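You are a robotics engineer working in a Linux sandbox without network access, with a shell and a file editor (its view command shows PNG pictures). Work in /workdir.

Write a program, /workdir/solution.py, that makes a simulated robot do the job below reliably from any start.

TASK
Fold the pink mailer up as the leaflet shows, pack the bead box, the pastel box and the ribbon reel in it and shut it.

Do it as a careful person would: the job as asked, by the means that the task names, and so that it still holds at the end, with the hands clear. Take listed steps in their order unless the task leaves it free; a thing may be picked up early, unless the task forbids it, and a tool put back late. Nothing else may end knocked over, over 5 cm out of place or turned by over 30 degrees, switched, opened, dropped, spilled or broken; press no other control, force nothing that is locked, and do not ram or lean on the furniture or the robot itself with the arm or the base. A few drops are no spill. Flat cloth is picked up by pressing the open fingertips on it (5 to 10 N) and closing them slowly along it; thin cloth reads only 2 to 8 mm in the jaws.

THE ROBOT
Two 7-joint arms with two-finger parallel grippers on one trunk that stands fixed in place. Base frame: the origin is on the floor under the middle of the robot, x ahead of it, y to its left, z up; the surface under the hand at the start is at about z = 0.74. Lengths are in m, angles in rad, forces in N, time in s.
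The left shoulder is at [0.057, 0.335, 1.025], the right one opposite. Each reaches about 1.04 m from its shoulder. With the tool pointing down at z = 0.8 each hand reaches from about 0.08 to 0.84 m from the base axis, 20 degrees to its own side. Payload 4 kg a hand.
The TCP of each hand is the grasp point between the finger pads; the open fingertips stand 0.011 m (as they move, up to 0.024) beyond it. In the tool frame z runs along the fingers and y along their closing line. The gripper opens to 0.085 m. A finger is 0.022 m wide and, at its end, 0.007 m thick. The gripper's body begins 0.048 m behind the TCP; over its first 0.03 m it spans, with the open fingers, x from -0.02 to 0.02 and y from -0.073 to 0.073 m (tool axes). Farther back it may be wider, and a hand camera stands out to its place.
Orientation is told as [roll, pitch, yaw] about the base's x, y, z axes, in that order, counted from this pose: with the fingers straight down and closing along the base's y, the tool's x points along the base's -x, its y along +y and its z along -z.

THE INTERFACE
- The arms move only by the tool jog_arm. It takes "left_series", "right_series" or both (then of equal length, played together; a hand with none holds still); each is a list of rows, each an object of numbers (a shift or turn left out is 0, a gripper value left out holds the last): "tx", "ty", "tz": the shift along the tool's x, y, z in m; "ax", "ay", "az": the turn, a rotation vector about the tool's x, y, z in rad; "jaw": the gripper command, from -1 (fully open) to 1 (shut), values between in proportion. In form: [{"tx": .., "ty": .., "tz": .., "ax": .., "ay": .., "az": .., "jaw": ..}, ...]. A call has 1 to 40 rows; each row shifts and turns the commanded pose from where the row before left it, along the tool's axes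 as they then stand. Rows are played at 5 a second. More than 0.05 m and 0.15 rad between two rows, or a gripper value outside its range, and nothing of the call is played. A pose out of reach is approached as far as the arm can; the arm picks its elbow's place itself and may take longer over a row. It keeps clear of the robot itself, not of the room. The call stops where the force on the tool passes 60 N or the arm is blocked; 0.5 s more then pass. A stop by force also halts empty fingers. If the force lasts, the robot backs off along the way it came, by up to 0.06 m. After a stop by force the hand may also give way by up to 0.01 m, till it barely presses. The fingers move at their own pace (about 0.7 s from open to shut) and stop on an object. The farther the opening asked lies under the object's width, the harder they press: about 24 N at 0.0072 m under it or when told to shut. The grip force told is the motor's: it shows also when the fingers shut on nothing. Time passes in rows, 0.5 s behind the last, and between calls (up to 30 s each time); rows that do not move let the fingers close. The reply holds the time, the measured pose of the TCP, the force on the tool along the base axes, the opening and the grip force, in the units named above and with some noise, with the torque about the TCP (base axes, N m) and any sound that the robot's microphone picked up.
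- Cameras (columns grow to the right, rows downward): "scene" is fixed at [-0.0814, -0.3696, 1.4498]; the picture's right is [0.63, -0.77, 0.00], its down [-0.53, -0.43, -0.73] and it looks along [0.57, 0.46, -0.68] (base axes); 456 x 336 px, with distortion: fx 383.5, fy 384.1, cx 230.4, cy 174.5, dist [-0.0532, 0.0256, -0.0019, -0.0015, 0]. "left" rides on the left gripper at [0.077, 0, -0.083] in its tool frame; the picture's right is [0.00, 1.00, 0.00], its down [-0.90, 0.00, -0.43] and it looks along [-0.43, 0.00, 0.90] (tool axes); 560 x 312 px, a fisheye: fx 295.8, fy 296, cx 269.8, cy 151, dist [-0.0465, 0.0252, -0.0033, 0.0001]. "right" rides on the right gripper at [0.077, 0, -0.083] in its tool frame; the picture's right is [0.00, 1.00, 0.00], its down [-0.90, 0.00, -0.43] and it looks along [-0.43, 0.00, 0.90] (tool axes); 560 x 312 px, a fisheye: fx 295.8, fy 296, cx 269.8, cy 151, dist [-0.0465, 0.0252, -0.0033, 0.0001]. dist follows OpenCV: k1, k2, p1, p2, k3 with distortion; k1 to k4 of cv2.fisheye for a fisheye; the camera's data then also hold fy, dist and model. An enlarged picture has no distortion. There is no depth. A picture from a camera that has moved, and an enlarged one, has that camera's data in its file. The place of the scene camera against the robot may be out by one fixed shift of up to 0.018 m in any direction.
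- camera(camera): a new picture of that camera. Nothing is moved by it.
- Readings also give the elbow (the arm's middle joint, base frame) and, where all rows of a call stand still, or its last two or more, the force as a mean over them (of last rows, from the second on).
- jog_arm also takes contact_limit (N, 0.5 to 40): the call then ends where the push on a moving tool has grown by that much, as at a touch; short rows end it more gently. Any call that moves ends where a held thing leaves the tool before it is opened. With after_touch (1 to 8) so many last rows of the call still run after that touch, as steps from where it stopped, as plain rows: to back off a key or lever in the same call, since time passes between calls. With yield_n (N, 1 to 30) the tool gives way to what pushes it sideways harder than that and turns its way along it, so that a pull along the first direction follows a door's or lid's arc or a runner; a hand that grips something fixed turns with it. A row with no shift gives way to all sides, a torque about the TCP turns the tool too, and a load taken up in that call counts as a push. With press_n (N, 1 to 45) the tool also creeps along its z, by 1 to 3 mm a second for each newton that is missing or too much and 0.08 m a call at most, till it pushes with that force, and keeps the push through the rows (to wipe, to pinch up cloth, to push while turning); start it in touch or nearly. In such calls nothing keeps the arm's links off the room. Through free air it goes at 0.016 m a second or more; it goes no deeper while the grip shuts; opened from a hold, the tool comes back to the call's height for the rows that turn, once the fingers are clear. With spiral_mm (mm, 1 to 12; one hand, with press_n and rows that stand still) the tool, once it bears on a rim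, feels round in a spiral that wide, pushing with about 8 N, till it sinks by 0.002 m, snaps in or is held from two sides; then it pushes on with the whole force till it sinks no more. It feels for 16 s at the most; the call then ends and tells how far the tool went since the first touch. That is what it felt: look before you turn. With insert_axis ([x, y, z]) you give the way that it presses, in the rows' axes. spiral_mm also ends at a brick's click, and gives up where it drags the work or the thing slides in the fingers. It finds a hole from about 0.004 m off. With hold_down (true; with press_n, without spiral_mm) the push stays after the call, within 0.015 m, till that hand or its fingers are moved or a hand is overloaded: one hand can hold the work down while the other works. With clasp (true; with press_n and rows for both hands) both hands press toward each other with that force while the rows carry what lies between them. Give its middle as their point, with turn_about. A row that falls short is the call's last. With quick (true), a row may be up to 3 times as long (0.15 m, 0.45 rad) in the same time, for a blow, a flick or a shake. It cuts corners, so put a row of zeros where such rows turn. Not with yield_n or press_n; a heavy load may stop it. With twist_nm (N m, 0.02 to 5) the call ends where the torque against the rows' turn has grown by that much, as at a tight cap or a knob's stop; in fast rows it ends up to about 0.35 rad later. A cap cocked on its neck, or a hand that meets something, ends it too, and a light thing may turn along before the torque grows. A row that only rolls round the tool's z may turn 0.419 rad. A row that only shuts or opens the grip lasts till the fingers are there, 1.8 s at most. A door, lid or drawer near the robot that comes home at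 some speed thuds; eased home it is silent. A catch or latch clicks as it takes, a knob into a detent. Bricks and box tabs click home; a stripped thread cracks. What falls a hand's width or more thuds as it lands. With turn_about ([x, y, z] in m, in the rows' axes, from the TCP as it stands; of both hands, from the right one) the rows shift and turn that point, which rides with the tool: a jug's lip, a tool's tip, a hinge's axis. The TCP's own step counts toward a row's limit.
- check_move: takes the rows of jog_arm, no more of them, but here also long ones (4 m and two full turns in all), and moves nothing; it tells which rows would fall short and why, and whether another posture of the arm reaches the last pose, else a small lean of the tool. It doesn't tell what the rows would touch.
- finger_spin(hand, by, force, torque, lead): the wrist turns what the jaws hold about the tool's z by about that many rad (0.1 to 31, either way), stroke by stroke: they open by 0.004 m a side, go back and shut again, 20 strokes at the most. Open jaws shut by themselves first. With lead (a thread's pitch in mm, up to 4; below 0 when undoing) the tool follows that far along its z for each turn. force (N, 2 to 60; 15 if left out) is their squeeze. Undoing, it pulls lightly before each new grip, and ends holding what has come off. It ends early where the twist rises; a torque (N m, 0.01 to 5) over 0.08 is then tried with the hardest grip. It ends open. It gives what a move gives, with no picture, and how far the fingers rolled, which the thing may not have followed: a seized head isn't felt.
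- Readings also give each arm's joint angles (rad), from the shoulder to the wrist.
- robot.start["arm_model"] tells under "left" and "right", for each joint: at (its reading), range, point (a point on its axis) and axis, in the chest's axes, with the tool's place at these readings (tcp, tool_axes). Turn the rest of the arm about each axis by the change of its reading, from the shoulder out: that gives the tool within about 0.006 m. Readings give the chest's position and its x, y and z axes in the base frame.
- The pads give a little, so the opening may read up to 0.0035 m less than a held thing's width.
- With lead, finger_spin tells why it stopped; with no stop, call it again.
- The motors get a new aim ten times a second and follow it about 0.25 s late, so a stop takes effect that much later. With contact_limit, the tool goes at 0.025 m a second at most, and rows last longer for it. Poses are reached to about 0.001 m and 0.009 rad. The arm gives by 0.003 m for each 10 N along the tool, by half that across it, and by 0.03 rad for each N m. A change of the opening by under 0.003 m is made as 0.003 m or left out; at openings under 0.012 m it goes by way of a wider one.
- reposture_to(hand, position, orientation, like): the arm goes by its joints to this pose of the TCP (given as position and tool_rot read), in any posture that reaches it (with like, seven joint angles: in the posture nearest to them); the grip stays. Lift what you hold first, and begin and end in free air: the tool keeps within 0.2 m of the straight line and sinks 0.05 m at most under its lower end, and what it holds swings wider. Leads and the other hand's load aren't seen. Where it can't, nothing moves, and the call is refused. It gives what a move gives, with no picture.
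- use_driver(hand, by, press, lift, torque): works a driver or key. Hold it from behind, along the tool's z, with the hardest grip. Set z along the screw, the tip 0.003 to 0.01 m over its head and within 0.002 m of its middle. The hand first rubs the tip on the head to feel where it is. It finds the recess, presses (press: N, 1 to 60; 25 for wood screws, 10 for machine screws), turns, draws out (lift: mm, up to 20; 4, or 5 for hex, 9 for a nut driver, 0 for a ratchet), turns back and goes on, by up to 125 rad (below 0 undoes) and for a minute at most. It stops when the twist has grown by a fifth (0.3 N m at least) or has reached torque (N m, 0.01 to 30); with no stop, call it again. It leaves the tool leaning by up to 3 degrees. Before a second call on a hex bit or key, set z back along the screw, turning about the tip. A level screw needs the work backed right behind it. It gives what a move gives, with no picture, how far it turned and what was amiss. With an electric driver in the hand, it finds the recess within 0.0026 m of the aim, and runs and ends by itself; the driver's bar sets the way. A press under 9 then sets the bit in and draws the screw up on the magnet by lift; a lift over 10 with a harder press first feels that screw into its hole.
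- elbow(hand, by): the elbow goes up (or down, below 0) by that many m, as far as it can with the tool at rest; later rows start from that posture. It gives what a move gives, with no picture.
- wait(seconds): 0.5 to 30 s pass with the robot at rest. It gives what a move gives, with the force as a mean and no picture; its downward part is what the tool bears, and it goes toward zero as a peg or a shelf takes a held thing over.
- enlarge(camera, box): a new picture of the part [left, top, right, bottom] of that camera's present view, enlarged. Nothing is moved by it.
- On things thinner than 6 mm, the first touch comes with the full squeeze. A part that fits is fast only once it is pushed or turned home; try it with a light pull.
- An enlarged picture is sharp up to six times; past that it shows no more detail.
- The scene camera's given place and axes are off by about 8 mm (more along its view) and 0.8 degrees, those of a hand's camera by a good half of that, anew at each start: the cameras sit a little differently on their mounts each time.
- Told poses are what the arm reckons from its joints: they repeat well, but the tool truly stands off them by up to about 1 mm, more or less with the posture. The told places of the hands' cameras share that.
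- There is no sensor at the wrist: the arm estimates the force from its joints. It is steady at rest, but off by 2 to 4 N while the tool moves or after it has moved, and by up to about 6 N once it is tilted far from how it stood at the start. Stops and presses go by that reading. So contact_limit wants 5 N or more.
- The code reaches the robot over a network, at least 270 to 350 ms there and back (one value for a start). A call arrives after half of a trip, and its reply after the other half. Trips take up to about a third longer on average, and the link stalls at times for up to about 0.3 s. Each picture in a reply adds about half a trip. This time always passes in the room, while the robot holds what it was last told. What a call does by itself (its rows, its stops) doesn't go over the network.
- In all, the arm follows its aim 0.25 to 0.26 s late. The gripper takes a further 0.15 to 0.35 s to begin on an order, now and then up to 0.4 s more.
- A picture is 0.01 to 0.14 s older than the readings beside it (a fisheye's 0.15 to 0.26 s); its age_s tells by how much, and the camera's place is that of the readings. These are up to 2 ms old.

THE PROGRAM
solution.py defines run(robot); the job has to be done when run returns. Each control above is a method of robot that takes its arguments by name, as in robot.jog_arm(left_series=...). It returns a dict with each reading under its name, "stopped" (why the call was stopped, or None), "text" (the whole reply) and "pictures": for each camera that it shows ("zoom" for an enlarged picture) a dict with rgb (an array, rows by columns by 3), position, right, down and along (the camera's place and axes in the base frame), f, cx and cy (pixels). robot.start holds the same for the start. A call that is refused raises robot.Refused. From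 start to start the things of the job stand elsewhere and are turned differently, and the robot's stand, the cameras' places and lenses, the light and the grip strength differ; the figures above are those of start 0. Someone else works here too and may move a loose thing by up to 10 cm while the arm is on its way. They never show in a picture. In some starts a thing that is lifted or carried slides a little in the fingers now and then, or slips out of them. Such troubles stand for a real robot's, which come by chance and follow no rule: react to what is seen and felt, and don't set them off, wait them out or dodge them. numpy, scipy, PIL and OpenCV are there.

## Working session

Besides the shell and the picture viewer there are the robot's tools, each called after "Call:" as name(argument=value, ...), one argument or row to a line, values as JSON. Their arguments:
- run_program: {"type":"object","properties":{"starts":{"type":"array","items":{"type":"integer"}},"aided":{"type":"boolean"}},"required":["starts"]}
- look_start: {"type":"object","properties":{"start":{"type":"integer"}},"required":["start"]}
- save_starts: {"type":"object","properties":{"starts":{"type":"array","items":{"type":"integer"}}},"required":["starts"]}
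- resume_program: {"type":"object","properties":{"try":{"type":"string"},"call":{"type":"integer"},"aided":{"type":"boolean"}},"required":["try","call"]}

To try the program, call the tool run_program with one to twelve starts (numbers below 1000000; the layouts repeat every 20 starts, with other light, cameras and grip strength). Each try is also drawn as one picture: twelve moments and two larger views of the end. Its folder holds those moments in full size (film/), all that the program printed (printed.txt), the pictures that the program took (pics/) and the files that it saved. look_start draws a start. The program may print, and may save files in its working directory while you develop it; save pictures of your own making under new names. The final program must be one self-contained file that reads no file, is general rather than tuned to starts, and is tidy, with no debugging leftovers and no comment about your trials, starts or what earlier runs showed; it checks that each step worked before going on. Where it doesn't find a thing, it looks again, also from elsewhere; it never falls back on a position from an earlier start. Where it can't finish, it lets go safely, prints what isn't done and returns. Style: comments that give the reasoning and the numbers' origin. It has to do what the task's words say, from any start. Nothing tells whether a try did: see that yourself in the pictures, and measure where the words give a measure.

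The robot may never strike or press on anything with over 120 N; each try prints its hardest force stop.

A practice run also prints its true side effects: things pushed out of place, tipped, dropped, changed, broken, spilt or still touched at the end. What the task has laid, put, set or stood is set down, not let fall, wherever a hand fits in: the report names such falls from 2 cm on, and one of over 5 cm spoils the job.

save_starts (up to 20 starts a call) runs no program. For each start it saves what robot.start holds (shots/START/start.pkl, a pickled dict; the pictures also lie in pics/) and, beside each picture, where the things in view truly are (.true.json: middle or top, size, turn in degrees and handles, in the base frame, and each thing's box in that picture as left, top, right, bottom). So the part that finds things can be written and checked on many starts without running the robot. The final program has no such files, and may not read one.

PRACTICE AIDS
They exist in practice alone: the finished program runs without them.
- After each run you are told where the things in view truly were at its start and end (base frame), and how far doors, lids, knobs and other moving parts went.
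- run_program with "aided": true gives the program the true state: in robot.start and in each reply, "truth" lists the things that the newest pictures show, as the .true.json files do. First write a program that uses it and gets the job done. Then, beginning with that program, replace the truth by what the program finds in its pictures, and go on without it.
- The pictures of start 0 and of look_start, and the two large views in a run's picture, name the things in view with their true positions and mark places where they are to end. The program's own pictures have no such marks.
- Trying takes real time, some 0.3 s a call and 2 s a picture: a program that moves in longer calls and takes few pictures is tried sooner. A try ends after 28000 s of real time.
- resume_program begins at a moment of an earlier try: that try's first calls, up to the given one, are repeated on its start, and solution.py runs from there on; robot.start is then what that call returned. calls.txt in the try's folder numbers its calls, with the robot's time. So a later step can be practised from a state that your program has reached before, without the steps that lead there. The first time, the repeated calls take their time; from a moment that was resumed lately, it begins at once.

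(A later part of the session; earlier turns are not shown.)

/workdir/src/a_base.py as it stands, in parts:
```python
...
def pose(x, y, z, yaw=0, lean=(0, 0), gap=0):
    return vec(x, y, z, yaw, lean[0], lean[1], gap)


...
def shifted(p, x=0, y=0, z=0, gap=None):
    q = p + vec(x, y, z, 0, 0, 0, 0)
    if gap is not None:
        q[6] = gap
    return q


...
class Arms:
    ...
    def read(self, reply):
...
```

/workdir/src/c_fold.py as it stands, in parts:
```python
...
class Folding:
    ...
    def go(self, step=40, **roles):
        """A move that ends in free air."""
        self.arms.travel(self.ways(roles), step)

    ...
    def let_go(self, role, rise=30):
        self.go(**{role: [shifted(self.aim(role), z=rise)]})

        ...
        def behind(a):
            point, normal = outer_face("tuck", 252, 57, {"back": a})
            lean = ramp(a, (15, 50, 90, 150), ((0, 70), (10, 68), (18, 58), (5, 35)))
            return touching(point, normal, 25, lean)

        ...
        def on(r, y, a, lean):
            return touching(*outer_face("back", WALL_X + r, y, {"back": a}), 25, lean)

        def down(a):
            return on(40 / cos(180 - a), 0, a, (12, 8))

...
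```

```bash
cd /workdir; cat src/c_fold.py; cat dev/wrap.py dev/mk.sh dev/m1.py dev/m2.py
```

```text
# ---------------------------------------------------------------------------------------------
# The job
#
# Poses are in the mailer's frame and written for its left side: "own" is the hand of the side
# being worked on, "other" the opposite one.
# ---------------------------------------------------------------------------------------------

PINCH = pose(-WALL_X, -30, 42, -90, (0, -25))


class Folding:
    def __init__(self, robot):
        self.arms = Arms(robot)
        self.box = None
        self.side = 1

    def hand(self, role):
        own = "left" if self.side == 1 else "right"
        return own if role == "own" else OTHER[own]

    def ways(self, roles):
        return {self.hand(r): [self.box.base(p, self.side) for p in way] for r, way in roles.items()}

    def aim(self, role):
        return self.box.local(self.arms.aim[self.hand(role)], self.side)

    def at(self, role):
        return self.box.local(self.arms.at[self.hand(role)], self.side)

    def go(self, step=40, **roles):
        """A move that ends in free air."""
        self.arms.travel(self.ways(roles), step)

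    def work(self, step=20, **roles):
        """A move that ends against the card."""
        stopped = self.arms.play(self.ways(roles), step)
        if stopped:
            raise Trouble("a move was stopped: " + stopped)

    def touch(self, role, depth=25):
        """Lowers a hand till it touches; returns its height there."""
        if not self.arms.feel(self.hand(role), self.box.base(shifted(self.aim(role), z=-depth), self.side)):
            raise Trouble("nothing was felt under the hand")
        return self.at(role)[2]

    def hold(self, role, newtons):
        self.touch(role)
        self.arms.press(self.hand(role), newtons)

    def let_go(self, role, rise=30):
        self.go(**{role: [shifted(self.aim(role), z=rise)]})

    def home(self):
        for h in HANDS:
            self.arms.straighten(h, mirrored(pose(450, 250, 1000, 30), SIDE[h]))

    def square_up(self, x, y, yaw):
        """Slides the flat blank with a fingertip in each of two opposite inside corners."""
        box = self.box
        middle = (box.yaw + yaw) / 2
        corners = [(sx, sy) for sx in (1, -1) for sy in (1, -1)]
        sx, sy = max(corners, key=lambda c: (yawed(middle) @ (71 * c[0], 151 * c[1], 0))[1])
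        grips = {}
        for role, s in (("own", 1), ("other", -1)):
            quarter = round((30 * s - middle) / 90)
            half = (7, 11) if quarter % 2 else (11, 7)
            grips[role] = lambda out, z, s=s, q=quarter, h=half: pose(
                s * sx * (60 + h[0] + out), s * sy * (144 + h[1] + out), z, 90 * q)
        self.go(**{r: [g(12, 120), g(12, 12)] for r, g in grips.items()})
        height = {r: self.touch(r) - 0.5 for r in grips}
        self.work(step=3, **{r: [g(12, height[r]), g(0.6, height[r])] for r, g in grips.items()})
        first, last = vec(box.x, box.y, box.yaw), vec(x, y, yaw)
        stops = [Mailer(*(first + (last - first) * t), box.table) for t in np.linspace(0, 1, 9)[1:]]
        self.arms.play({self.hand(r): [m.base(g(0.6, height[r])) for m in stops] for r, g in grips.items()}, step=5)
        box.x, box.y, box.yaw = last
        self.go(**{r: [g(4, height[r] + 1), g(4, 30), g(4, 150)] for r, g in grips.items()})

    def front_wall(self):
        y, reach = 30, LID_X - WALL_X - 8

        def edge(x, z, tilt=0):
            return with_point((-11, 0, 0), (x, y, z), 0, (-tilt, 0))

        def lift(table):
            return [edge(-WALL_X - reach * cos(a), table + reach * sin(a), 0.3 * a) for a in range(0, 41, 4)]

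        def push(a):
            point, normal = outer_face("front", -WALL_X - 45, y, {"front": a})
            return touching(point, normal, 0, ramp(a, (50, 110, 170), ((-12, 5), (-14, 15), (-18, 15))))

        holder = pose(42, y, CARD + 14, -90, (33, 0))
        self.go(own=[edge(-LID_X - 20, 150), edge(-LID_X - 7, 40), edge(-LID_X - 7, 9)],
                other=[pose(60, -100, 150, -90), shifted(holder, z=60), holder])
        self.hold("other", 28)
        held = self.at("other")
        table = self.touch("own")
        self.work(step=4, own=[edge(-WALL_X - reach, table - 0.5)])
        self.work(step=8, own=lift(table))
        self.note("lift 1")
        self.box.x, self.box.y, _ = self.box.point((self.at("other") - held)[:3])
        self.go(own=[edge(-LID_X - 12, 35, 6), edge(-LID_X - 12, 12), edge(-LID_X - 7, table + 0.3)])
        self.work(step=5, own=[edge(-WALL_X - reach, table)] + lift(table)[::2])
        self.note("lift 2")
        self.work(own=[push(a) for a in (55, 75, 95, 115, 130, 141)])
        self.arms.wait(9)
        self.note("held")
        self.go(own=[push(a) for a in (120, 100, 80, 65)] + [shifted(push(65), x=-5, z=90)])
        self.let_go("other")
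        self.box.folds["front"] = 81
        self.note("front")

    def pinch_front(self, grip=PINCH, **also):
        """The other hand takes the front wall beside the thumb notch."""
        lean = RIM / 2 * cos(self.box.folds["front"])
        near = shifted(grip, x=-lean)
        self.go(other=[shifted(near, z=70, gap=45), shifted(near, gap=45)], **also)
        self.work(other=[near] * 3 + [grip])

    def carry(self, x, y, yaw):
        """Slides the pinched mailer to another place."""
        self.box.x, self.box.y, self.box.yaw = x, y, yaw
        self.work(other=[PINCH])

    def unpinch(self):
        opened = shifted(self.aim("other"), x=-4, gap=45)
        self.go(other=[shifted(opened, x=4)] * 3 + [opened, shifted(opened, z=80)])

    def back_wall(self):
        def behind(a):
            point, normal = outer_face("tuck", 252, 57, {"back": a})
            lean = ramp(a, (15, 50, 90, 150), ((0, 70), (10, 68), (18, 58), (5, 35)))
            return touching(point, normal, 25, lean)

        under = pose(248, 57, 48, 25, (0, 70))
        grip = pose(*PINCH[:4])
        rolled = shifted(swung(grip, vec(0, 0, 0), (1, 0, 0), 25), y=-15, z=125)
        self.go(other=[shifted(self.aim("other"), z=60)], own=[pose(30, 200, 180, 25, (0, 30))])
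        self.pinch_front(grip, own=[shifted(under, y=110, z=80), shifted(under, y=100)])
        self.note("pinched")
        self.work(other=[shifted(grip, z=30), rolled])
        self.note("lifted")
        self.work(own=[under])
        self.note("under")
        self.work(other=[shifted(grip, z=60), shifted(grip, z=1)])
        self.note("lowered")
        self.unpinch()
        holder = pose(-15, -45, 32, 0, (-5, -35))
        self.go(other=[shifted(holder, z=70), holder])
        self.note("released")
        self.work(step=6, other=[shifted(holder, z=-18)])
        self.hold("other", 20)
        self.note("held")
        self.work(own=[behind(a) for a in range(25, 101, 15)], step=30)
        self.note("100")
        self.go(own=[behind(a) for a in range(85, 39, -15)])
        holder = pose(-5, -145, CARD + 16, 0, (0, -35))
        self.let_go("other")
        self.go(other=[holder])
        self.hold("other", 20)
        def on(r, y, a, lean):
            return touching(*outer_face("back", WALL_X + r, y, {"back": a}), 25, lean)

        def down(a):
            return on(40 / cos(180 - a), 0, a, (12, 8))

        self.work(own=[behind(a) for a in range(55, 131, 15)] + [on(170, 35, 130, (14, 20)), down(132)], step=30)
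        self.work(own=[down(149)], step=4)
        self.note("149")
        for _ in range(3):
            short = self.at("own")[2] - down(self.BACK)[2]
            self.work(own=[shifted(self.aim("own"), z=-np.clip(short, -3, 4))], step=3)
            self.arms.wait(1.5)
            self.note(f"short {short:.1f}")
        self.note("held", True)
        self.go(own=[down(132), on(50, 0, 110, (25, 15)), on(55, 0, 90, (42, 20)), pose(120, 60, 70, 25, (30, 30)),
                     pose(120, 220, 130, 25, (15, 30))])
        self.let_go("other")
        self.box.folds["back"] = 88
        self.note("back wall")

    def ears(self):
        def push(wall, a):
            name = "left %s ear" % wall
            x = (WALL_X + 16) * (1 if wall == "back" else -1)
            point, normal = outer_face(name, x, EAR_Y + 42, {wall: 90, name: a})
            leans = {"back": ((25, 44), (0, 48), (-15, 35), (-20, 15)), "front": ((-8, 0), (-8, 15), (0, 30), (8, 25))}
            return touching(point, normal, 0, ramp(a, (0, 45, 90, 160), leans[wall]))

        for wall in ("back", "front"):
            first = push(wall, -18 if wall == "front" else -34)
            if wall == "back":
                self.go(own=[shifted(first, x=-20, y=90, z=70), shifted(first, y=45, z=8), first])
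            else:
                self.go(own=[pose(-20, 140, 90, 0, (0, 15)), shifted(first, z=70), first])
            self.work(own=[push(wall, a) for a in range(-15, 166, 20)], step=12)
            self.note(wall + " ear in")
            self.go(own=[push(wall, a) for a in (140, 120, 100, 75)] + [shifted(push(wall, 75), y=35, z=40)])
            self.note(wall + " ear")

    def side_wall(self):
        x, d = -8, 40

        def face(outer, over):
            folds = {"left outer": outer, "left top": min(over, 90), "left inner": max(over - 90, 0)}
            return outer_face("left inner", x, INNER_Y + d, folds)

        def astride(over, lean, slack):
            point = face(90, over)[0]
            gap = (OUTER_Y + 2 + slack - point[1]) / cos(lean)
            return with_point((0, -gap / 2, 0), point, 0, (0, lean), gap)

        grip = swung(PINCH, vec(-WALL_X, 0, 0), (0, -1, 0), 3)
        under = pose(x, 192, 27, 15, (0, 56))
        self.go(own=[shifted(under, y=55, z=60), shifted(under, y=55)])
        self.work(other=[swung(grip, vec(0, -OUTER_Y, 0), (1, 0, 0), 15)])
        self.note("rolled")
        self.work(own=[under])
        self.work(other=[grip])
        self.note("under")
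        self.work(own=[touching(*face(a, 0), 15 - a / 6, (0, ramp(a, (30, 60, 90), (56, 52, 40)))) for a in range(30, 91, 10)], step=15)
        self.note("up", True)
        self.work(own=[touching(*face(90, a), 0, (0, 40 - a / 4)) for a in (10, 20, 30, 40)], step=8)
        self.note("40", True)
        self.work(own=[astride(55, 26, 8)] * 3 + [astride(a, 22, s) for a, s in ((65, 10), (75, 9), (85, 6), (95, 2))], step=6)
        self.note("95", True)
        for a in range(105, 176, 10):
            self.work(own=[astride(a, ramp(a, (95, 165), (20, 2)), 0.5)], step=4)
            self.note(str(a), a in (135, 175))
        shut = pose(x, 90, 27, 0, (0, 0))
        self.work(own=[shut] * 4)
        self.note("shut", True)
        self.go(own=[shifted(shut, gap=30)] * 3 + [shifted(shut, z=70, gap=30)])
        self.note("side", True)


import os, pickle
np.set_printoptions(precision=1, suppress=True, linewidth=170)
START = int(os.getcwd().split('start')[-1].split('_')[0]) if 'start' in os.getcwd() else 0
VAR = START // 20


class Dev(Folding):
    def __init__(self, robot):
        super().__init__(robot)
        self.truth = {}; self.n = -1
        a = self.arms
        for h in HANDS:
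            near = SIDE[h] * np.degrees(2.55 - robot.start[h + '_joint angles'][6]) if WIND is None else WIND[h]
            a.at[h][3] = a.aim[h][3] = near + wrap(a.at[h][3] - near)
        read = a.read
        def reading(reply):
            for t in reply.get('truth') or []:
                self.truth[t['name']] = t
            if reply.get('stopped') and 'as was asked' not in reply['stopped']: print('   STOP', reply['stopped'][:150])
            if 'click' in reply.get('text', '') or 'thud' in reply.get('text', ''): print('   SOUND', {k: v for k, v in reply.items() if 'sound' in k or 'heard' in k} or reply['text'][-200:])
            r = read(reply); self.n += 1
            with open('log.txt', 'a') as f:
                f.write(f"{self.n} t={reply.get('clock')} " + ' | '.join(f"{h[0].upper()} aim {a.aim[h]} off {a.at[h]-a.aim[h]} f {a.force[h]} q {np.round(reply.get(h+'_joint angles', 0), 1)}" for h in HANDS) + ' | ' + self.state() + '\n      ' + ' / '.join(l for l in reply.get('text', '').split('\n') if not any(l.startswith(k) for k in ('left_', 'right_', 'left joints', 'right joints', 'chest', 'clock', 'truth')))[:400] + '\n')
            return r
        a.read = reading
        reading(robot.start)

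    def locate(self):
        m = self.truth['pink mailer']
        folds = self.box.folds if self.box else {}
        self.box = Mailer(m['centre'][0] * 1000, m['centre'][1] * 1000, wrap(m['yaw'] + 90), 740)
        self.box.folds = folds

    def state(self):
        m = self.truth['pink mailer']
        ab = lambda n: ''.join(w[0] for w in n[12:].split()).upper() if n != 'pink mailer lid' else 'LID'
        return (f"M {m['centre'][0]*1000:.0f},{m['centre'][1]*1000:.0f},{m['centre'][2]*1000-741:.0f} y{wrap(m['yaw']+90):.0f} t{m['tilt']} | "
              + ' '.join(f"{ab(n)}{t['now']:.0f}" for n, t in sorted(self.truth.items()) if 'now' in t and 'mailer' in n and abs(t['now']) > 1.5))

    def note(self, tag, pic=False):
        if pic: self.arms.picture(self.hand('own') if pic is True else pic)
        a = self.arms; f = lambda h: ','.join(f'{v:.0f}' for v in a.force[h])
        print(f"#{self.n} {tag} t={a.reply.get('clock')} fL {f('left')} fR {f('right')} | {self.state()}")


def guarded(robot, body):
    j = Dev(robot)
    try:
        body(j)
    except Trouble as e:
        import traceback
        print('TROUBLE', e, [f'{t.name}:{t.lineno}' for t in traceback.extract_tb(e.__traceback__)][2:]); j.note('at trouble')
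#!/bin/bash
# mk.sh main.py : builds solution.py for a dev run
cd /workdir; cat src/[a-y]_*.py dev/wrap.py dev/$1 > solution.py; python3 -m py_compile solution.py
WIND = dict(left=0, right=0)
XC = {11: 417, 3: 350}.get(START % 20, 417)
Dev.BACK = [149, 146][VAR]
def body(j):
    j.locate(); j.note('start')
    j.home(); j.square_up(XC, 0, 0); j.note('squared'); j.locate()
    j.front_wall(); j.locate()
    j.back_wall(); j.locate()
    j.go(other=[pose(-20, -120, 130, -45, (0, -20))]); j.pinch_front(own=[pose(60, 260, 150, 0, (10, 35))]); j.carry(450, 0, 0); j.note('carried')
    j.ears(); j.unpinch(); j.note('left ears'); j.locate()
    j.side = -1
    j.go(own=[pose(0, 200, 160, 45, (0, 25))], other=[pose(-60, -200, 140, -45, (0, -15))]); j.pinch_front(); j.ears()
    j.side_wall()
def run(robot): guarded(robot, body)
WIND = dict(left=90, right=0)
def FAKE(F):
    b = Mailer(450, 0, 0, 740); A = Arms(F)
    A.straighten('left', b.base(PINCH, -1)); A.straighten('right', b.base(pose(-10, 140, 60, 0, (0, 30)), -1)); F.gap = dict(left=3, right=0); F.start.update(F.rep())
def body(j):
    j.locate(); j.note('start'); j.side = -1; j.box.folds = dict(front=82, back=71)
    j.arms.aim['left'] = j.box.base(PINCH, -1); j.arms.aim['right'][6] = 0
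    j.side_wall()
def run(robot): guarded(robot, body)
```

```bash
cd /workdir; cat dev/chk.py dev/fake.py dev/kin.py dev/cam.py; ls runs/025_start11 runs/024_start11 runs/024_start11/*/ | head -80
```

```text
# local geometry checker
import sys,numpy as np,cv2
sys.path.insert(0,'/workdir/dev'); sys.path.insert(0,'/workdir/src')
from a_base import *
import kin
from scipy.spatial import cKDTree
np.set_printoptions(precision=1,suppress=True,linewidth=170)
def boxpts(x0,x1,y0,y1,s0,s1,d=5):
    g=lambda a,b:np.linspace(a,b,max(2,int(abs(b-a)/d)+2))
    X,Y,S=np.meshgrid(g(x0,x1),g(y0,y1),g(s0,s1),indexing='ij')
    m=np.zeros(X.shape,bool); m[[0,-1]]=1; m[:,[0,-1]]=1; m[:,:,[0,-1]]=1
    return np.c_[X[m],Y[m],-S[m]]
_c={}
def hull(gap):
    gap=round(max(gap,0))
    if gap in _c: return _c[gap]
    g=gap/2; P=[]; back=23.6-tip_length(gap)
    for s in (1,-1):
        P+= [boxpts(-11,11,s*g,s*(g+7),0,5.5,3),boxpts(-11,11,s*g,s*(g+12.5),5.5,35,3)]
        for t in np.arange(35,100-back,3.):
            w=np.interp(t,[35,45,88-back,105-back],[g+12.5,g+27,63+10*g/42.5,55+10*g/42.5]); x=np.interp(t,[40,41,60,61],[11,15,15,18])
            P.append(boxpts(-x,x,s*np.interp(t,[35,45,71-back],[g,g+2,8]),s*w,t,t+.1,5))
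    tipn=sum(len(p) for p in P[:2])
    o=-back
    P+=[boxpts(-20,20,-40,40,71.6+o,125+o,7),boxpts(-56,0,-20,20,108+o,146+o,7),boxpts(0,97,-18,18,108+o,140+o,7),boxpts(0,78,-50,50,160+o,195+o,8)]
    a=np.arange(0,360,12.)
    for t in np.arange(112,380,10.): r=np.interp(t,[112,125,150,160],[30,37,37,45]); P.append(np.c_[r*cos(a),r*sin(a),np.full(len(a),-t-o)])
    _c[gap]=np.vstack(P); return _c[gap]
def cloud(p): return hull(p[6])@axes(p).T+p[:3]
def segd(P,poly):
    d=np.full(len(P),1e9); ins=np.zeros(len(P),bool)
    for a,b in zip(poly,np.roll(poly,-1,0)):
        e=b-a
        if e@e<1e-9: continue
        t=np.clip((P-a)@e/(e@e),0,1); d=np.minimum(d,np.linalg.norm(P-a-t[:,None]*e,axis=1))
        if a[1]!=b[1]: ins^=((a[1]>P[:,1])!=(b[1]>P[:,1]))&(P[:,0]<a[0]+(P[:,1]-a[1])*e[0]/e[1])
    return np.where(ins,0,d),ins,d
def clear(p,folds,skip_tip=0,thr=12):
    H=hull(p[6]); C=cloud(p)[-H[:,2]>=skip_tip]; S=-H[-H[:,2]>=skip_tip,2]; out={}
    for n,(T,s) in panel_places(folds).items():
        L=(C-s)@T; m=np.abs(L[:,2]-1.5)<thr+2
        if not m.any(): continue
        d,ins,e=segd(L[m,:2],np.array(PANELS[n][3],float)); dz=np.abs(L[m,2]-1.5)-1.5
        D=np.where(ins,dz,np.hypot(d,np.maximum(dz,0))); i=D.argmin()
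        if D[i]<thr: out[n]=(round(D[i]),round(S[m][i]))
    out['z']=round(C[S>30][:,2].min())
    return out
def hands(p,q): return round(cKDTree(cloud(p)).query(cloud(q))[0].min())
def render(items,folds,name,size=420,ctr=(20,0,80),sc=0.75):
    ims=[]
    for az,el in ((-90,89.9),(-90,0),(180,0),(-140,25)):
        f=-vec(cos(az)*cos(el),sin(az)*cos(el),sin(el)); r=np.cross(f,(0,0,1)); r/=np.linalg.norm(r); u=np.cross(r,f)
        pr=lambda P:np.c_[size/2+sc*(P-ctr)@r,size/2-sc*(P-ctr)@u].astype(np.int32)
        im=np.full((size,size,3),255,np.uint8)
        for p,col in zip(items,((200,120,0),(0,140,0),(0,0,0))):
            for x,y in pr(cloud(p)):
                if 0<=x<size and 0<=y<size: im[y,x]=col
        for n,(T,s) in panel_places(folds).items():
            cv2.polylines(im,[pr(np.c_[np.array(PANELS[n][3]),np.full(len(PANELS[n][3]),1.5)]@T.T+s)],True,(120,0,255),1,cv2.LINE_AA)
        ims.append(im)
    im=np.hstack(ims)
    if name: cv2.imwrite(name,im)
    return im
class Fake:
    """kinematic stand-in: tracks rows with IK, reports reach and clearances"""
    class Refused(Exception): pass
    def __init__(s,floor=743.,verbose=True):
        s.q={h:kin.Q0[h].copy() for h in HANDS}; s.T={h:kin.fk(h,s.q[h])[:2] for h in HANDS}; s.gap={h:85. for h in HANDS}
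        s.clock=0; s.n=0; s.stop_z=floor; s.verbose=verbose; s.start=s.rep(); s.tag=''
    def rep(s,stopped=None):
        r=dict(clock=s.clock,stopped=stopped,text='',pictures={})
        for h in HANDS:
            p,R=s.T[h]; r[h+'_position']=list(p); r[h+'_tool_rot']=list(Rotation.from_matrix(R@FINGERS_DOWN).as_euler('xyz')); r[h+'_force']=[0,0,0]; r[h+'_torque']=[0,0,0]
            r[h+'_finger_gap']=s.gap[h]/1000; r[h+'_joint angles']=list(s.q[h]); r[h+'_gripper_force']=0
        return r
    def P(s,h):
        p,R=s.T[h]; return vec(*(p*1000+R[:,2]*tip_length(s.gap[h])),*attitude(R,0),s.gap[h])
    def reposture_to(s,hand,position,orientation,like):
        s.T[hand]=(np.array(position),Rotation.from_euler('xyz',orientation).as_matrix()@FINGERS_DOWN); s.q[hand],e,er=kin.ik(hand,*s.T[hand],np.array(like),it=40,null=0); s.clock+=2; s.n+=1
        if e>1e-3: print('  reposture fails',hand)
        return s.rep()
    def wait(s,seconds): s.clock+=seconds; return s.rep()
    def camera(s,camera): r=s.rep(); r['pictures']={camera:None}; return r
    def jog_arm(s,left_series=None,right_series=None,**kw):
        ser={h:x for h,x in (('left',left_series),('right',right_series)) if x}; n=len(next(iter(ser.values()))); assert n<=40
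        s.n+=1; worst={h:0 for h in ser}; hh=999; zz=999; tr=999; stopped=None; sh=999; j7=0
        for i in range(n):
            for h,x in ser.items():
                r=x[i]; t=vec(*[r.get(k,0) for k in('tx','ty','tz')]); w=vec(*[r.get(k,0) for k in('ax','ay','az')])
                assert np.linalg.norm(t)<=.05 and (np.linalg.norm(w)<=.15 or (np.linalg.norm(t)<1e-6 and abs(w[2])<=.419)),(r,s.tag)
                p,R=s.T[h]; s.T[h]=(p+R@t,R@kin.rv(w)); s.gap[h]=42.5*(1-r['jaw']) if 'jaw' in r else s.gap[h]
                s.q[h],e,er=kin.ik(h,*s.T[h],s.q[h],it=12,null=0.2); worst[h]=max(worst[h],e*1000,er*300)
                W=(s.T[h][0]-.3095*s.T[h][1][:,2])*1000; sh=min(sh,np.linalg.norm(W-(58,335*SIDE[h],1025))); j7=max(j7,abs(s.q[h][6]))
                C=cloud(s.P(h)); zz=min(zz,C[-hull(s.gap[h])[:,2]>30,2].min()-740); tr=min(tr,np.hypot(C[:,0],C[:,1]).min())
                if 'contact_limit' in kw and C[:,2].min()<s.stop_z and (R@t)[2]<-.001: stopped='touch as was asked'
            if i%2==0 or i==n-1: hh=min(hh,hands(s.P('left'),s.P('right')))
            s.clock+=.2
            if stopped: break
        s.clock+=.9
        flags=[f'IK {h} {worst[h]:.0f}' for h in ser if worst[h]>1]+[t for t,c in ((f'hands {hh}',hh<30),(f'low {zz:.0f}',zz<15),(f'trunk {tr:.0f}',tr<130),(f'shoulder {sh:.0f}',sh<262),(f'j7 {j7:.2f}',j7>2.9)) if c]
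        if flags and s.verbose: print(f'  call {s.n} {s.tag}:',', '.join(flags))
        return s.rep(stopped)
# runs solution.py against the kinematic stand-in
import sys; sys.path.insert(0,'/workdir/dev'); sys.path.insert(0,'/workdir')
import chk, solution as S, numpy as np
x,y,yaw=[float(v) for v in sys.argv[1:4]]
F=chk.Fake(743.5)
F.start['truth']=[dict(name='pink mailer',centre=[x/1000,y/1000,.741],yaw=yaw-90,tilt=0)]
def note(self,tag,pic=0):
    F.tag=tag
    print(tag,f't={F.clock:.0f}',{r:chk.clear(self.box.local(self.arms.at[h]),self.box.folds,thr=8) for r,h in(('L','left'),('R','right'))} if '-v' in sys.argv else '')
def locate(self):
    if self.box is None: self.box=S.Mailer(x,y,yaw,740)
S.Dev.note=note; S.Dev.locate=locate
if hasattr(S,'FAKE'): S.FAKE(F)
S.run(F); print('time',F.clock,'calls',F.n)
import numpy as np, pickle
from scipy.spatial.transform import Rotation as Rot
AM=pickle.load(open('/workdir/shots/0/start.pkl','rb'))['arm_model']
CH=np.array([0,0,1.025])
def rv(w):
    t=np.linalg.norm(w)
    if t<1e-12: return np.eye(3)
    k=w/t; K=np.array([[0,-k[2],k[1]],[k[2],0,-k[0]],[-k[1],k[0],0]])
    return np.eye(3)+np.sin(t)*K+(1-np.cos(t))*K@K
def fk(h,q):
    m=AM[h]; R=np.eye(3); t=np.zeros(3); P=[];A=[]
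    for i in range(7):
        p=np.array(m['point'][i]); a=np.array(m['axis'][i]); a=a/np.linalg.norm(a)
        P.append(R@p+t+CH); A.append(R@a)
        Ri=rv(a*(q[i]-m['at'][i])); t=t+R@(p-Ri@p); R=R@Ri
    return R@np.array(m['tcp'])+t+CH, R@np.array(m['tool_axes']).T, np.array(P), np.array(A)
LO={h:np.array(AM[h]['range'])[:,0] for h in AM}; HI={h:np.array(AM[h]['range'])[:,1] for h in AM}
Q0={h:np.array(AM[h]['at']) for h in AM}
def ik(h,p,R,q,it=30,null=0.05):
    q=q.copy()
    for k in range(it):
        t,Rt,P,A=fk(h,q)
        e=np.r_[p-t,0.3*Rot.from_matrix(R@Rt.T).as_rotvec()]
        J=np.vstack([np.cross(A,t-P).T,0.3*A.T])
        Ji=J.T@np.linalg.inv(J@J.T+1e-5*np.eye(6))
        g=np.zeros(7)
        g+=np.maximum(0,LO[h]+0.3-q)*3-np.maximum(0,q-HI[h]+0.3)*3
        g[:3]+=0.3*(Q0[h]-q)[:3]
        dq=Ji@e+(np.eye(7)-Ji@J)@g*null*(k<it-5)
        dq*=min(1,0.3/np.abs(dq).max().clip(1e-9))
        q=np.clip(q+dq,LO[h],HI[h])
    t,Rt,P,A=fk(h,q)
    return q,np.linalg.norm(p-t),Rot.from_matrix(R@Rt.T).magnitude()
if __name__=='__main__':
    for h in AM:
        t,R,P,A=fk(h,Q0[h]); print(t,R,P)
        print(np.linalg.norm(P[3]-P[1]),np.linalg.norm(P[5]-P[3]),np.linalg.norm(t-P[5]))
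import numpy as np, cv2
def project(pic, P):
    P=np.asarray(P,float); sh=P.shape[:-1]; P=P.reshape(-1,3)-pic['position']
    x,y,z=P@pic['right'],P@pic['down'],P@pic['along']
    m=pic.get('model'); d=pic.get('dist')
    if m=='fisheye':
        r=np.hypot(x,y); t=np.arctan2(r,z); td=t*(1+d[0]*t**2+d[1]*t**4+d[2]*t**6+d[3]*t**8); s=td/np.maximum(r,1e-12); u,v=x*s,y*s
    else:
        u,v=x/z,y/z
        if d is not None and m=='radial':
            r2=u*u+v*v; k=1+d[0]*r2+d[1]*r2**2+d[4]*r2**3
            u,v=u*k+2*d[2]*u*v+d[3]*(r2+2*u*u), v*k+d[2]*(r2+2*v*v)+2*d[3]*u*v
    return np.stack([pic['f']*u+pic['cx'],pic.get('fy',pic['f'])*v+pic['cy']],-1).reshape(sh+(2,))
def ortho(pic,o,ex,ey,xr,yr,s):
    X,Y=np.meshgrid(np.arange(xr[0],xr[1],1/s),np.arange(yr[1],yr[0],-1/s))
    uv=project(pic,o+(X[...,None]*ex+Y[...,None]*ey)/1000).astype(np.float32)
    return cv2.remap(pic['rgb'][:,:,::-1].copy(),uv[...,0],uv[...,1],cv2.INTER_CUBIC)
def grid(im,xr,yr,s,d=20,col=(255,255,0)):
    o=im.copy()
    for x in range(int(np.ceil(xr[0]/d))*d,int(xr[1]),d):
        u=int((x-xr[0])*s); cv2.line(o,(u,0),(u,im.shape[0]),col,1); cv2.putText(im,str(x),(u+1,10),0,0.35,(0,0,255)); cv2.putText(o,str(x),(u+1,10),0,0.35,(0,0,255))
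    for y in range(int(np.ceil(yr[0]/d))*d,int(yr[1]),d):
        v=int((yr[1]-y)*s); cv2.line(o,(0,v),(im.shape[1],v),col,1); cv2.putText(im,str(y),(1,v-1),0,0.35,(0,0,255)); cv2.putText(o,str(y),(1,v-1),0,0.35,(0,0,255))
    return cv2.addWeighted(im,0.7,o,0.3,0)
runs/024_start11:
calls.txt
film
film.png
log.txt
pics
printed.txt
solution.py

runs/024_start11/film/:
00_0s.png
01_13s.png
02_25s.png
03_38s.png
04_57s.png
05_70s.png
06_87s.png
07_104s.png
08_116s.png
09_133s.png
10_150s.png
11_162s.png

runs/024_start11/pics/:
000_left.json
000_left.png
000_right.json
000_right.png
000_scene.json
000_scene.png

runs/025_start11:
calls.txt
film
film.png
log.txt
pics
printed.txt
solution.py
```

View /workdir/start0/pics/000_scene.png

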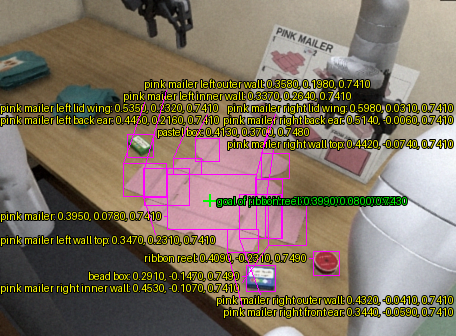

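```bash
cd /workdir; python3 - <<'E'
s=open('src/c_fold.py').read()
old=s[s.index('        self.go(own=[down(132), on(50, 0, 110'):s.index('        self.let_go("other")\n        self.box.folds["back"] = 88')]
new='''        self.go(own=[down(132), on(60, 10, 126, (12, 10)), on(170, 35, 124, (14, 20))] + [behind(a) for a in (120, 105, 90, 80)]
                + [shifted(behind(80), y=130), pose(90, 230, 150, 25, (10, 35))])
'''
s=s.replace(old,new); open('src/c_fold.py','w').write(s)
E
dev/mk.sh m1.py; python3 dev/fake.py 400 -50 -10 | grep -E "call|time"
```

```text
  call 58 left ears: j7 2.92
  call 77 155: hands 29
  call 79 175: hands 28
  call 80 shut: hands 27
time 193.09999999999872 calls 80
```

Call:
run_program(
  starts=[11,31],
  aided=true,
)

```text
start 11: the program ran to its end; ended at 207 s after 96 calls; force stops 0; side effects: order box front is still touched; picture: runs/026_start11/film.png
truly, at the start (base frame, m): pink mailer middle [0.406, 0.041, 0.741], turned -82.0 degrees; bead box middle [0.427, -0.313, 0.749], turned 42.0 degrees; pink mailer inside top [0.41, 0.041, 0.743], turned -82.0 degrees; pastel box middle [0.556, 0.334, 0.748], turned -3.0 degrees; ribbon reel middle [0.589, -0.267, 0.749], turned 51.0 degrees; pink mailer left back ear middle [0.479, 0.168, 0.741], turned to 0.0 degrees (shut 90.0, open 0.0); pink mailer left lid wing middle [0.57, 0.169, 0.741], turned to 0.0 degrees (shut 90.0, open 0.0); pink mailer left outer wall middle [0.389, 0.165, 0.741], turned to -0.0 degrees (shut 90.0, open 0.0); pink mailer left wall top middle [0.385, 0.199, 0.741], turned to 0.0 degrees (shut 90.0, open 0.0); pink mailer left inner wall middle [0.38, 0.233, 0.741], turned to 0.0 degrees (shut 90.0, open 0.0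); pink mailer back wall middle [0.495, 0.053, 0.741], turned to -0.0 degrees (shut 90.0, open 0.0); pink mailer lid middle [0.584, 0.064, 0.741], turned to -0.0 degrees (shut 90.0, open 0.0); pink mailer tuck flap middle [0.668, 0.076, 0.741], turned to -0.0 degrees (shut 90.0, open 0.0); pink mailer right inner wall middle [0.431, -0.152, 0.741], turned to 0.0 degrees (shut 90.0, open 0.0); pink mailer left front ear middle [0.302, 0.144, 0.741], turned to -0.0 degrees (shut 90.0, open 0.0); pink mailer right wall top middle [0.427, -0.118, 0.741], turned to 0.0 degrees (shut 90.0, open 0.0)
truly, at the end (base frame, m): pink mailer middle [0.452, 0.003, 0.742], turned -90.0 degrees; bead box middle [0.427, -0.313, 0.749], turned 42.0 degrees; pink mailer inside top [0.456, 0.003, 0.743], turned -90.0 degrees; pastel box middle [0.556, 0.334, 0.748], turned -3.0 degrees; ribbon reel middle [0.589, -0.267, 0.749], turned 51.0 degrees; pink mailer front wall middle [0.391, 0.002, 0.773], turned to 86.9 degrees (shut 90.0, open 0.0); pink mailer right wall top middle [0.452, -0.088, 0.805], turned to 79.8 degrees (shut 90.0, open 0.0); pink mailer left front ear middle [0.417, 0.095, 0.773], turned to 84.8 degrees (shut 90.0, open 0.0); pink mailer right inner wall middle [0.452, -0.084, 0.775], turned to 99.4 degrees (shut 90.0, open 0.0); pink mailer right outer wall middle [0.452, -0.091, 0.773], turned to 89.6 degrees (shut 90.0, open 0.0); pink mailer right front ear middle [0.418, -0.088, 0.773], turned to 89.5 degrees (shut 90.0, open 0.0); pink mailer left outer wall middle [0.451, 0.128, 0.742], turned to 0.6 degrees (shut 90.0, open 0.0); pink mailer left wall top middle [0.451, 0.162, 0.742], turned to 0.7 degrees (shut 90.0, open 0.0); pink mailer right back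 ear middle [0.541, -0.113, 0.742], turned to 0.1 degrees (shut 90.0, open 0.0); pink mailer back wall middle [0.542, 0.003, 0.742], turned to 0.0 degrees (shut 90.0, open 0.0); pink mailer left inner wall middle [0.451, 0.197, 0.743], turned to 0.5 degrees (shut 90.0, open 0.0)
truly, parts that move: pink mailer left back ear turns from 90 (shut) to 0 (open) degrees: 0 at the start, 0 to 8 on the way, 8 at the end; pink mailer left lid wing turns from 90 (shut) to 0 (open) degrees: 0 at the start, 0 to 0.1 on the way, 0.1 at the end; pink mailer left outer wall turns from 90 (shut) to 0 (open) degrees: -0 at the start, -0 to 13.8 on the way, 0.6 at the end; pink mailer left wall top turns from 90 (shut) to 0 (open) degrees: 0 at the start, 0 to 0.7 on the way, 0.7 at the end; pink mailer left inner wall turns from 90 (shut) to 0 (open) degrees: 0 at the start, 0 to 0.5 on the way, 0.5 at the end; pink mailer back wall turns from 90 (shut) to 0 (open) degrees: -0 at the start, -0.3 to 0.8 on the way, 0 at the end; pink mailer lid turns from 90 (shut) to 0 (open) degrees: -0 at the start, -0.1 to 0.1 on the way, 0 at the end; pink mailer tuck flap turns from 90 (shut) to 0 (open) degrees: -0 at the start, -0 to 0.1 on the way, 0.1 at the end
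0 y0 t0 | FW65
#44 short -0.5 t=100.7 fL 0,1,2 fR -4,-0,21 | M 421,0,0 y0 t0 | FW65
#46 short 0.5 t=104.0 fL -0,0,3 fR -4,-0,21 | M 421,0,0 y0 t0 | FW65
#48 short -0.1 t=107.2 fL 0,0,3 fR -4,0,21 | M 421,0,0 y0 t0 | FW65
#49 held t=None fL 0,0,3 fR -4,0,21 | M 421,0,0 y0 t0 | FW65
#52 back wall t=114.8 fL 2,0,2 fR -1,-1,1 | M 421,0,1 y0 t0 | FW65
#56 carried t=122.3 fL 1,1,2 fR -3,0,9 | M 448,3,0 y0 t0 | FW91
#58 back ear in t=129.4 fL 1,-0,2 fR -3,1,9 | M 449,4,1 y0 t0 | FW90
#59 back ear t=131.7 fL -1,0,2 fR -3,0,8 | M 449,4,1 y0 t0 | FW90
#61 front ear in t=138.9 fL 1,-1,5 fR -1,-1,6 | M 451,3,1 y0 t0 | FW90 LFE166
#62 front ear t=140.9 fL 2,1,2 fR -1,-1,6 | M 451,3,1 y0 t0 | FW90 LFE85
#63 left ears t=142.8 fL 1,1,2 fR 0,1,0 | M 451,3,1 y0 t0 | FW82 LFE85
#68 back ear in t=157.6 fL -0,-1,3 fR 1,0,0 | M 451,3,1 y0 t0 | FW90 LFE85
#69 back ear t=160.6 fL 0,0,4 fR -0,-0,1 | M 451,3,1 y0 t0 | FW90 LFE85
#71 front ear in t=168.6 fL -0,0,3 fR -1,-1,1 | M 451,3,1 y0 t0 | FW90 LFE85 RFE164
#72 front ear t=170.6 fL 0,-0,2 fR -0,2,0 | M 451,2,1 y0 t0 | FW90 LFE85 RFE85
#74 rolled t=174.2 fL 2,0,2 fR -2,-1,3 | M 452,7,27 y0 t15 | FW89 LBE8 LFE85 LOW14 RFE85
#76 under t=176.9 fL 1,2,2 fR -1,1,2 | M 452,3,1 y0 t0 | FW87 LBE8 LFE85 RFE85 RIW7 ROW18 RWT8
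#78 up t=None fL 2,2,5 fR -1,-2,0 | M 452,3,1 y0 t0 | FW87 LBE8 LFE85 RFE89 RIW5 ROW85 RWT5
#80 40 t=None fL -0,3,5 fR -1,-2,2 | M 452,4,1 y0 t0 | FW87 LBE8 LFE85 RFE90 RIW13 ROW90 RWT26
#82 95 t=None fL -0,-2,4 fR -0,2,3 | M 452,2,1 y0 t0 | FW87 LBE8 LFE85 RFE90 RIW11 ROW90 RWT83
#83 105 t=189.9 fL 0,-1,3 fR -1,2,2 | M 452,3,1 y0 t0 | FW87 LBE8 LFE85 RFE90 RIW9 ROW89 RWT93
#84 115 t=191.6 fL 1,-1,3 fR -0,2,4 | M 452,2,1 y0 t0 | FW87 LBE8 LFE85 RFE90 RIW12 ROW90 RWT99
#85 125 t=193.3 fL 1,0,2 fR -0,3,4 | M 452,3,1 y0 t0 | FW87 LBE8 LFE85 RFE90 RIW21 ROW90 RWT99
#87 135 t=None fL 0,0,2 fR 0,3,4 | M 451,2,1 y0 t0 | FW87 LBE8 LFE85 RFE90 RIW31 ROW90 RWT100
#88 145 t=196.6 fL 1,-2,2 fR -0,3,3 | M 452,2,1 y0 t0 | FW87 LBE8 LFE85 RFE90 RIW42 ROW90 RWT99
#89 155 t=198.1 fL 2,-1,2 fR 0,3,2 | M 451,2,1 y0 t0 | FW87 LBE8 LFE85 RFE90 RIW51 ROW90 RWT99
#90 165 t=199.6 fL 1,0,2 fR -0,0,4 | M 451,3,1 y0 t0 | FW87 LBE8 LFE85 RFE89 RIW67 ROW89 RWT95
#92 175 t=None fL -0,-2,2 fR -2,2,4 | M 451,1,0 y0 t0 | FW87 LBE8 LFE85 RFE89 RIW73 ROW89 RWT91
#94 shut t=None fL 1,1,2 fR -1,1,4 | M 452,3,1 y0 t0 | FW87 LBE8 LFE85 RFE90 RIW110 ROW90 RWT71
#96 side t=None fL -0,1,2 fR 0,1,1 | M 452,3,1 y0 t0 | FW87 LBE8 LFE85 RFE90 RIW100 ROW90 RWT80

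start 31: the program ran to its end; ended at 217 s after 95 calls; force stops 0; side effects: order box front is still touched; picture: runs/026_start31/film.png
truly, at the start (base frame, m): pink mailer middle [0.406, 0.041, 0.741], turned -82.0 degrees; bead box middle [0.427, -0.313, 0.749], turned 42.0 degrees; pink mailer inside top [0.41, 0.041, 0.743], turned -82.0 degrees; pastel box middle [0.556, 0.334, 0.748], turned -3.0 degrees; ribbon reel middle [0.589, -0.267, 0.749], turned 51.0 degrees; pink mailer left back ear middle [0.479, 0.168, 0.741], turned to 0.0 degrees (shut 90.0, open 0.0); pink mailer left lid wing middle [0.57, 0.169, 0.741], turned to 0.0 degrees (shut 90.0, open 0.0); pink mailer left wall top middle [0.385, 0.199, 0.741], turned to 0.0 degrees (shut 90.0, open 0.0); pink mailer left inner wall middle [0.38, 0.233, 0.741], turned to 0.0 degrees (shut 90.0, open 0.0); pink mailer left outer wall middle [0.389, 0.165, 0.741], turned to -0.0 degrees (shut 90.0, open 0.0); pink mailer right inner wall middle [0.431, -0.152, 0.741], turned to 0.0 degrees (shut 90.0, open 0.0); pink mailer right wall top middle [0.427, -0.118, 0.741], turned to 0.0 degrees (shut 90.0, open 0.0); pink mailer back wall middle [0.495, 0.053, 0.741], turned to -0.0 degrees (shut 90.0, open 0.0); pink mailer right back ear middle [0.509, -0.063, 0.741], turned to 0.0 degrees (shut 90.0, open 0.0); pink mailer right outer wall middle [0.422, -0.083, 0.741], turned to -0.0 degrees (shut 90.0, open 0.0); pink mailer lid middle [0.584, 0.064, 0.741], turned to -0.0 degrees (shut 90.0, open 0.0)
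truly, at the end (base frame, m): pink mailer middle [0.452, 0.0, 0.741], turned -90.0 degrees; bead box middle [0.427, -0.313, 0.749], turned 42.0 degrees; pink mailer inside top [0.456, 0.0, 0.743], turned -90.0 degrees; pastel box middle [0.556, 0.334, 0.748], turned -3.0 degrees; ribbon reel middle [0.589, -0.267, 0.749], turned 51.0 degrees; pink mailer front wall middle [0.391, 0.0, 0.773], turned to 86.7 degrees (shut 90.0, open 0.0); pink mailer right inner wall middle [0.452, -0.104, 0.811], turned to 67.7 degrees (shut 90.0, open 0.0); pink mailer left front ear middle [0.417, 0.093, 0.773], turned to 83.9 degrees (shut 90.0, open 0.0); pink mailer right wall top middle [0.452, -0.133, 0.794], turned to 36.0 degrees (shut 90.0, open 0.0); pink mailer right lid wing middle [0.529, -0.105, 0.861], turned to 1.0 degrees (shut 90.0, open 0.0); pink mailer right front ear middle [0.417, -0.092, 0.773], turned to 84.6 degrees (shut 90.0, open 0.0); pink mailer right outer wall middle [0.452, -0.113, 0.766], turned to 51.6 degrees (shut 90.0, open 0.0); pink mailer right back ear middle [0.49, -0.094, 0.775], turned to 80.9 degrees (shut 90.0, open 0.0); pink mailer left back ear middle [0.49, 0.095, 0.775], turned to 79.5 degrees (shut 90.0, open 0.0); pink mailer left outer wall middle [0.452, 0.125, 0.742], turned to 0.8 degrees (shut 90.0, open 0.0); pink mailer lid middle [0.529, 0.0, 0.861], turned to 0.4 degrees (shut 90.0, open 0.0)
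truly, parts that move: pink mailer left back ear turns from 90 (shut) to 0 (open) degrees: 0 at the start, -21.8 to 155.6 on the way, 79.5 at the end; pink mailer left lid wing turns from 90 (shut) to 0 (open) degrees: 0 at the start, 0 to 0 on the way, 0 at the end; pink mailer left wall top turns from 90 (shut) to 0 (open) degrees: 0 at the start, 0 to 0.9 on the way, 0.9 at the end; pink mailer left inner wall turns from 90 (shut) to 0 (open) degrees: 0 at the start, 0 to 0 on the way, -0 at the end; pink mailer left outer wall turns from 90 (shut) to 0 (open) degrees: -0 at the start, -0 to 13.8 on the way, 0.8 at the end; pink mailer right inner wall turns from 90 (shut) to 0 (open) degrees: 0 at the start, 0 to 120.6 on the way, 67.7 at the end; pink mailer right wall top turns from 90 (shut) to 0 (open) degrees: 0 at the start, 0 to 68.5 on the way, 36 at the end; pink mailer back wall turns from 90 (shut) to 0 (open) degrees: -0 at the start, -0 to 145.6 on the way, 81.4 at the end
0 | BW82 FW90 LBE-9 RBE-9
#57 back ear in t=137.4 fL -2,3,-0 fR -1,-1,2 | M 452,-1,1 y0 t0 | BW77 FW90 LBE156 RBE-9
#58 back ear t=139.7 fL -1,2,0 fR -1,0,4 | M 451,-1,1 y0 t0 | BW77 FW90 LBE80 RBE-9
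#60 front ear in t=147.0 fL 1,1,-1 fR -0,-2,3 | M 450,-1,1 y0 t0 | BW77 FW90 LBE80 LFE163 RBE-9
#61 front ear t=149.2 fL -2,0,-1 fR -1,0,4 | M 451,0,1 y0 t0 | BW77 FW90 LBE80 LFE84 RBE-9
#62 left ears t=151.4 fL -1,1,0 fR -1,-1,-1 | M 451,-1,0 y0 t0 | BW77 FW82 LBE80 LFE84 RBE-9
#67 back ear in t=166.8 fL -1,1,-1 fR -1,-1,0 | M 452,0,1 y0 t0 | BW78 FW90 LBE80 LFE84 RBE157
#68 back ear t=169.1 fL -1,2,-0 fR -1,-0,-0 | M 452,-1,1 y0 t0 | BW77 FW90 LBE80 LFE84 RBE81
#70 front ear in t=176.4 fL -1,1,1 fR 1,-2,1 | M 452,-1,1 y0 t0 | BW78 FW90 LBE80 LFE84 RBE81 RFE164
#71 front ear t=178.5 fL -2,1,-1 fR -1,-0,-1 | M 452,-1,1 y0 t0 | BW78 FW90 LBE80 LFE84 RBE81 RFE85
#73 rolled t=182.2 fL -2,2,0 fR -1,0,1 | M 452,4,25 y0 t15 | BW77 FW87 LBE80 LFE84 LOW14 RBE81 RFE84
#75 under t=185.1 fL -0,2,1 fR -0,-2,2 | M 452,0,1 y0 t0 | BW77 FW87 LBE80 LFE84 RBE81 RFE84 RIW7 ROW17 RWT8
#77 up t=None fL 0,1,-0 fR -1,-2,0 | M 453,0,1 y0 t0 | BW77 FW87 LBE80 LFE84 RBE88 RFE89 RIW5 ROW84 RWT6
#79 40 t=None fL -1,3,-1 fR -1,-3,2 | M 452,0,1 y1 t0 | BW77 FW87 LBE80 LFE84 RBE91 RFE90 RIW13 ROW90 RWT24
#81 95 t=None fL -2,3,0 fR 0,-0,4 | M 452,0,0 y0 t0 | BW78 FW87 LBE80 LFE84 RBE98 RFE90 RIW27 ROW90 RWT68
#82 105 t=198.8 fL -0,1,-0 fR -1,0,4 | M 452,-1,0 y0 t0 | BW78 FW87 LBE80 LFE84 RBE97 RFE90 RIW38 ROW90 RWT67
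#83 115 t=200.6 fL -1,2,0 fR -0,0,4 | M 452,-1,0 y0 t0 | BW78 FW87 LBE80 LFE84 RBE95 RFE90 RIW52 ROW90 RWT64
#84 125 t=202.3 fL -1,1,-0 fR -1,1,4 | M 452,-1,0 y0 t0 | BW79 FW87 LBE80 LFE84 RBE93 RFE90 RIW63 ROW89 RWT62
#86 135 t=None fL -1,1,-0 fR -1,1,5 | M 452,-1,0 y0 t0 | BW79 FW87 LBE80 LFE84 RBE90 RFE89 RIW74 ROW88 RWT61
#87 145 t=206.0 fL -2,0,3 fR -1,2,4 | M 452,-1,0 y0 t0 | BW79 FW87 LBE80 LFE84 RBE89 RFE89 RIW85 ROW88 RWT60
#88 155 t=207.5 fL -2,-1,-0 fR -1,2,4 | M 452,-2,1 y0 t0 | BW79 FW87 LBE80 LFE84 RBE89 RFE89 RIW96 ROW89 RWT57
#89 165 t=209.1 fL -1,-2,0 fR -1,3,3 | M 452,-2,0 y0 t0 | BW80 FW86 LBE80 LFE84 RBE89 RFE89 RIW105 ROW89 RWT55
#91 175 t=None fL -1,-2,-0 fR -0,4,5 | M 452,-2,0 y0 t0 | BW80 FW86 LBE80 LFE84 RBE89 RFE90 RIW113 ROW90 RWT56
#93 shut t=None fL -1,-1,1 fR -0,1,-2 | M 452,-2,1 y0 t0 | BW81 FW86 LBE80 LFE84 RBE90 RFE90 RIW120 ROW90 RWT59
#95 side t=None fL -1,2,0 fR -1,-2,-1 | M 452,0,0 y0 t0 | BW81 FW87 LBE80 LFE84 RBE81 RFE85 RIW68 ROW52 RWT36
```

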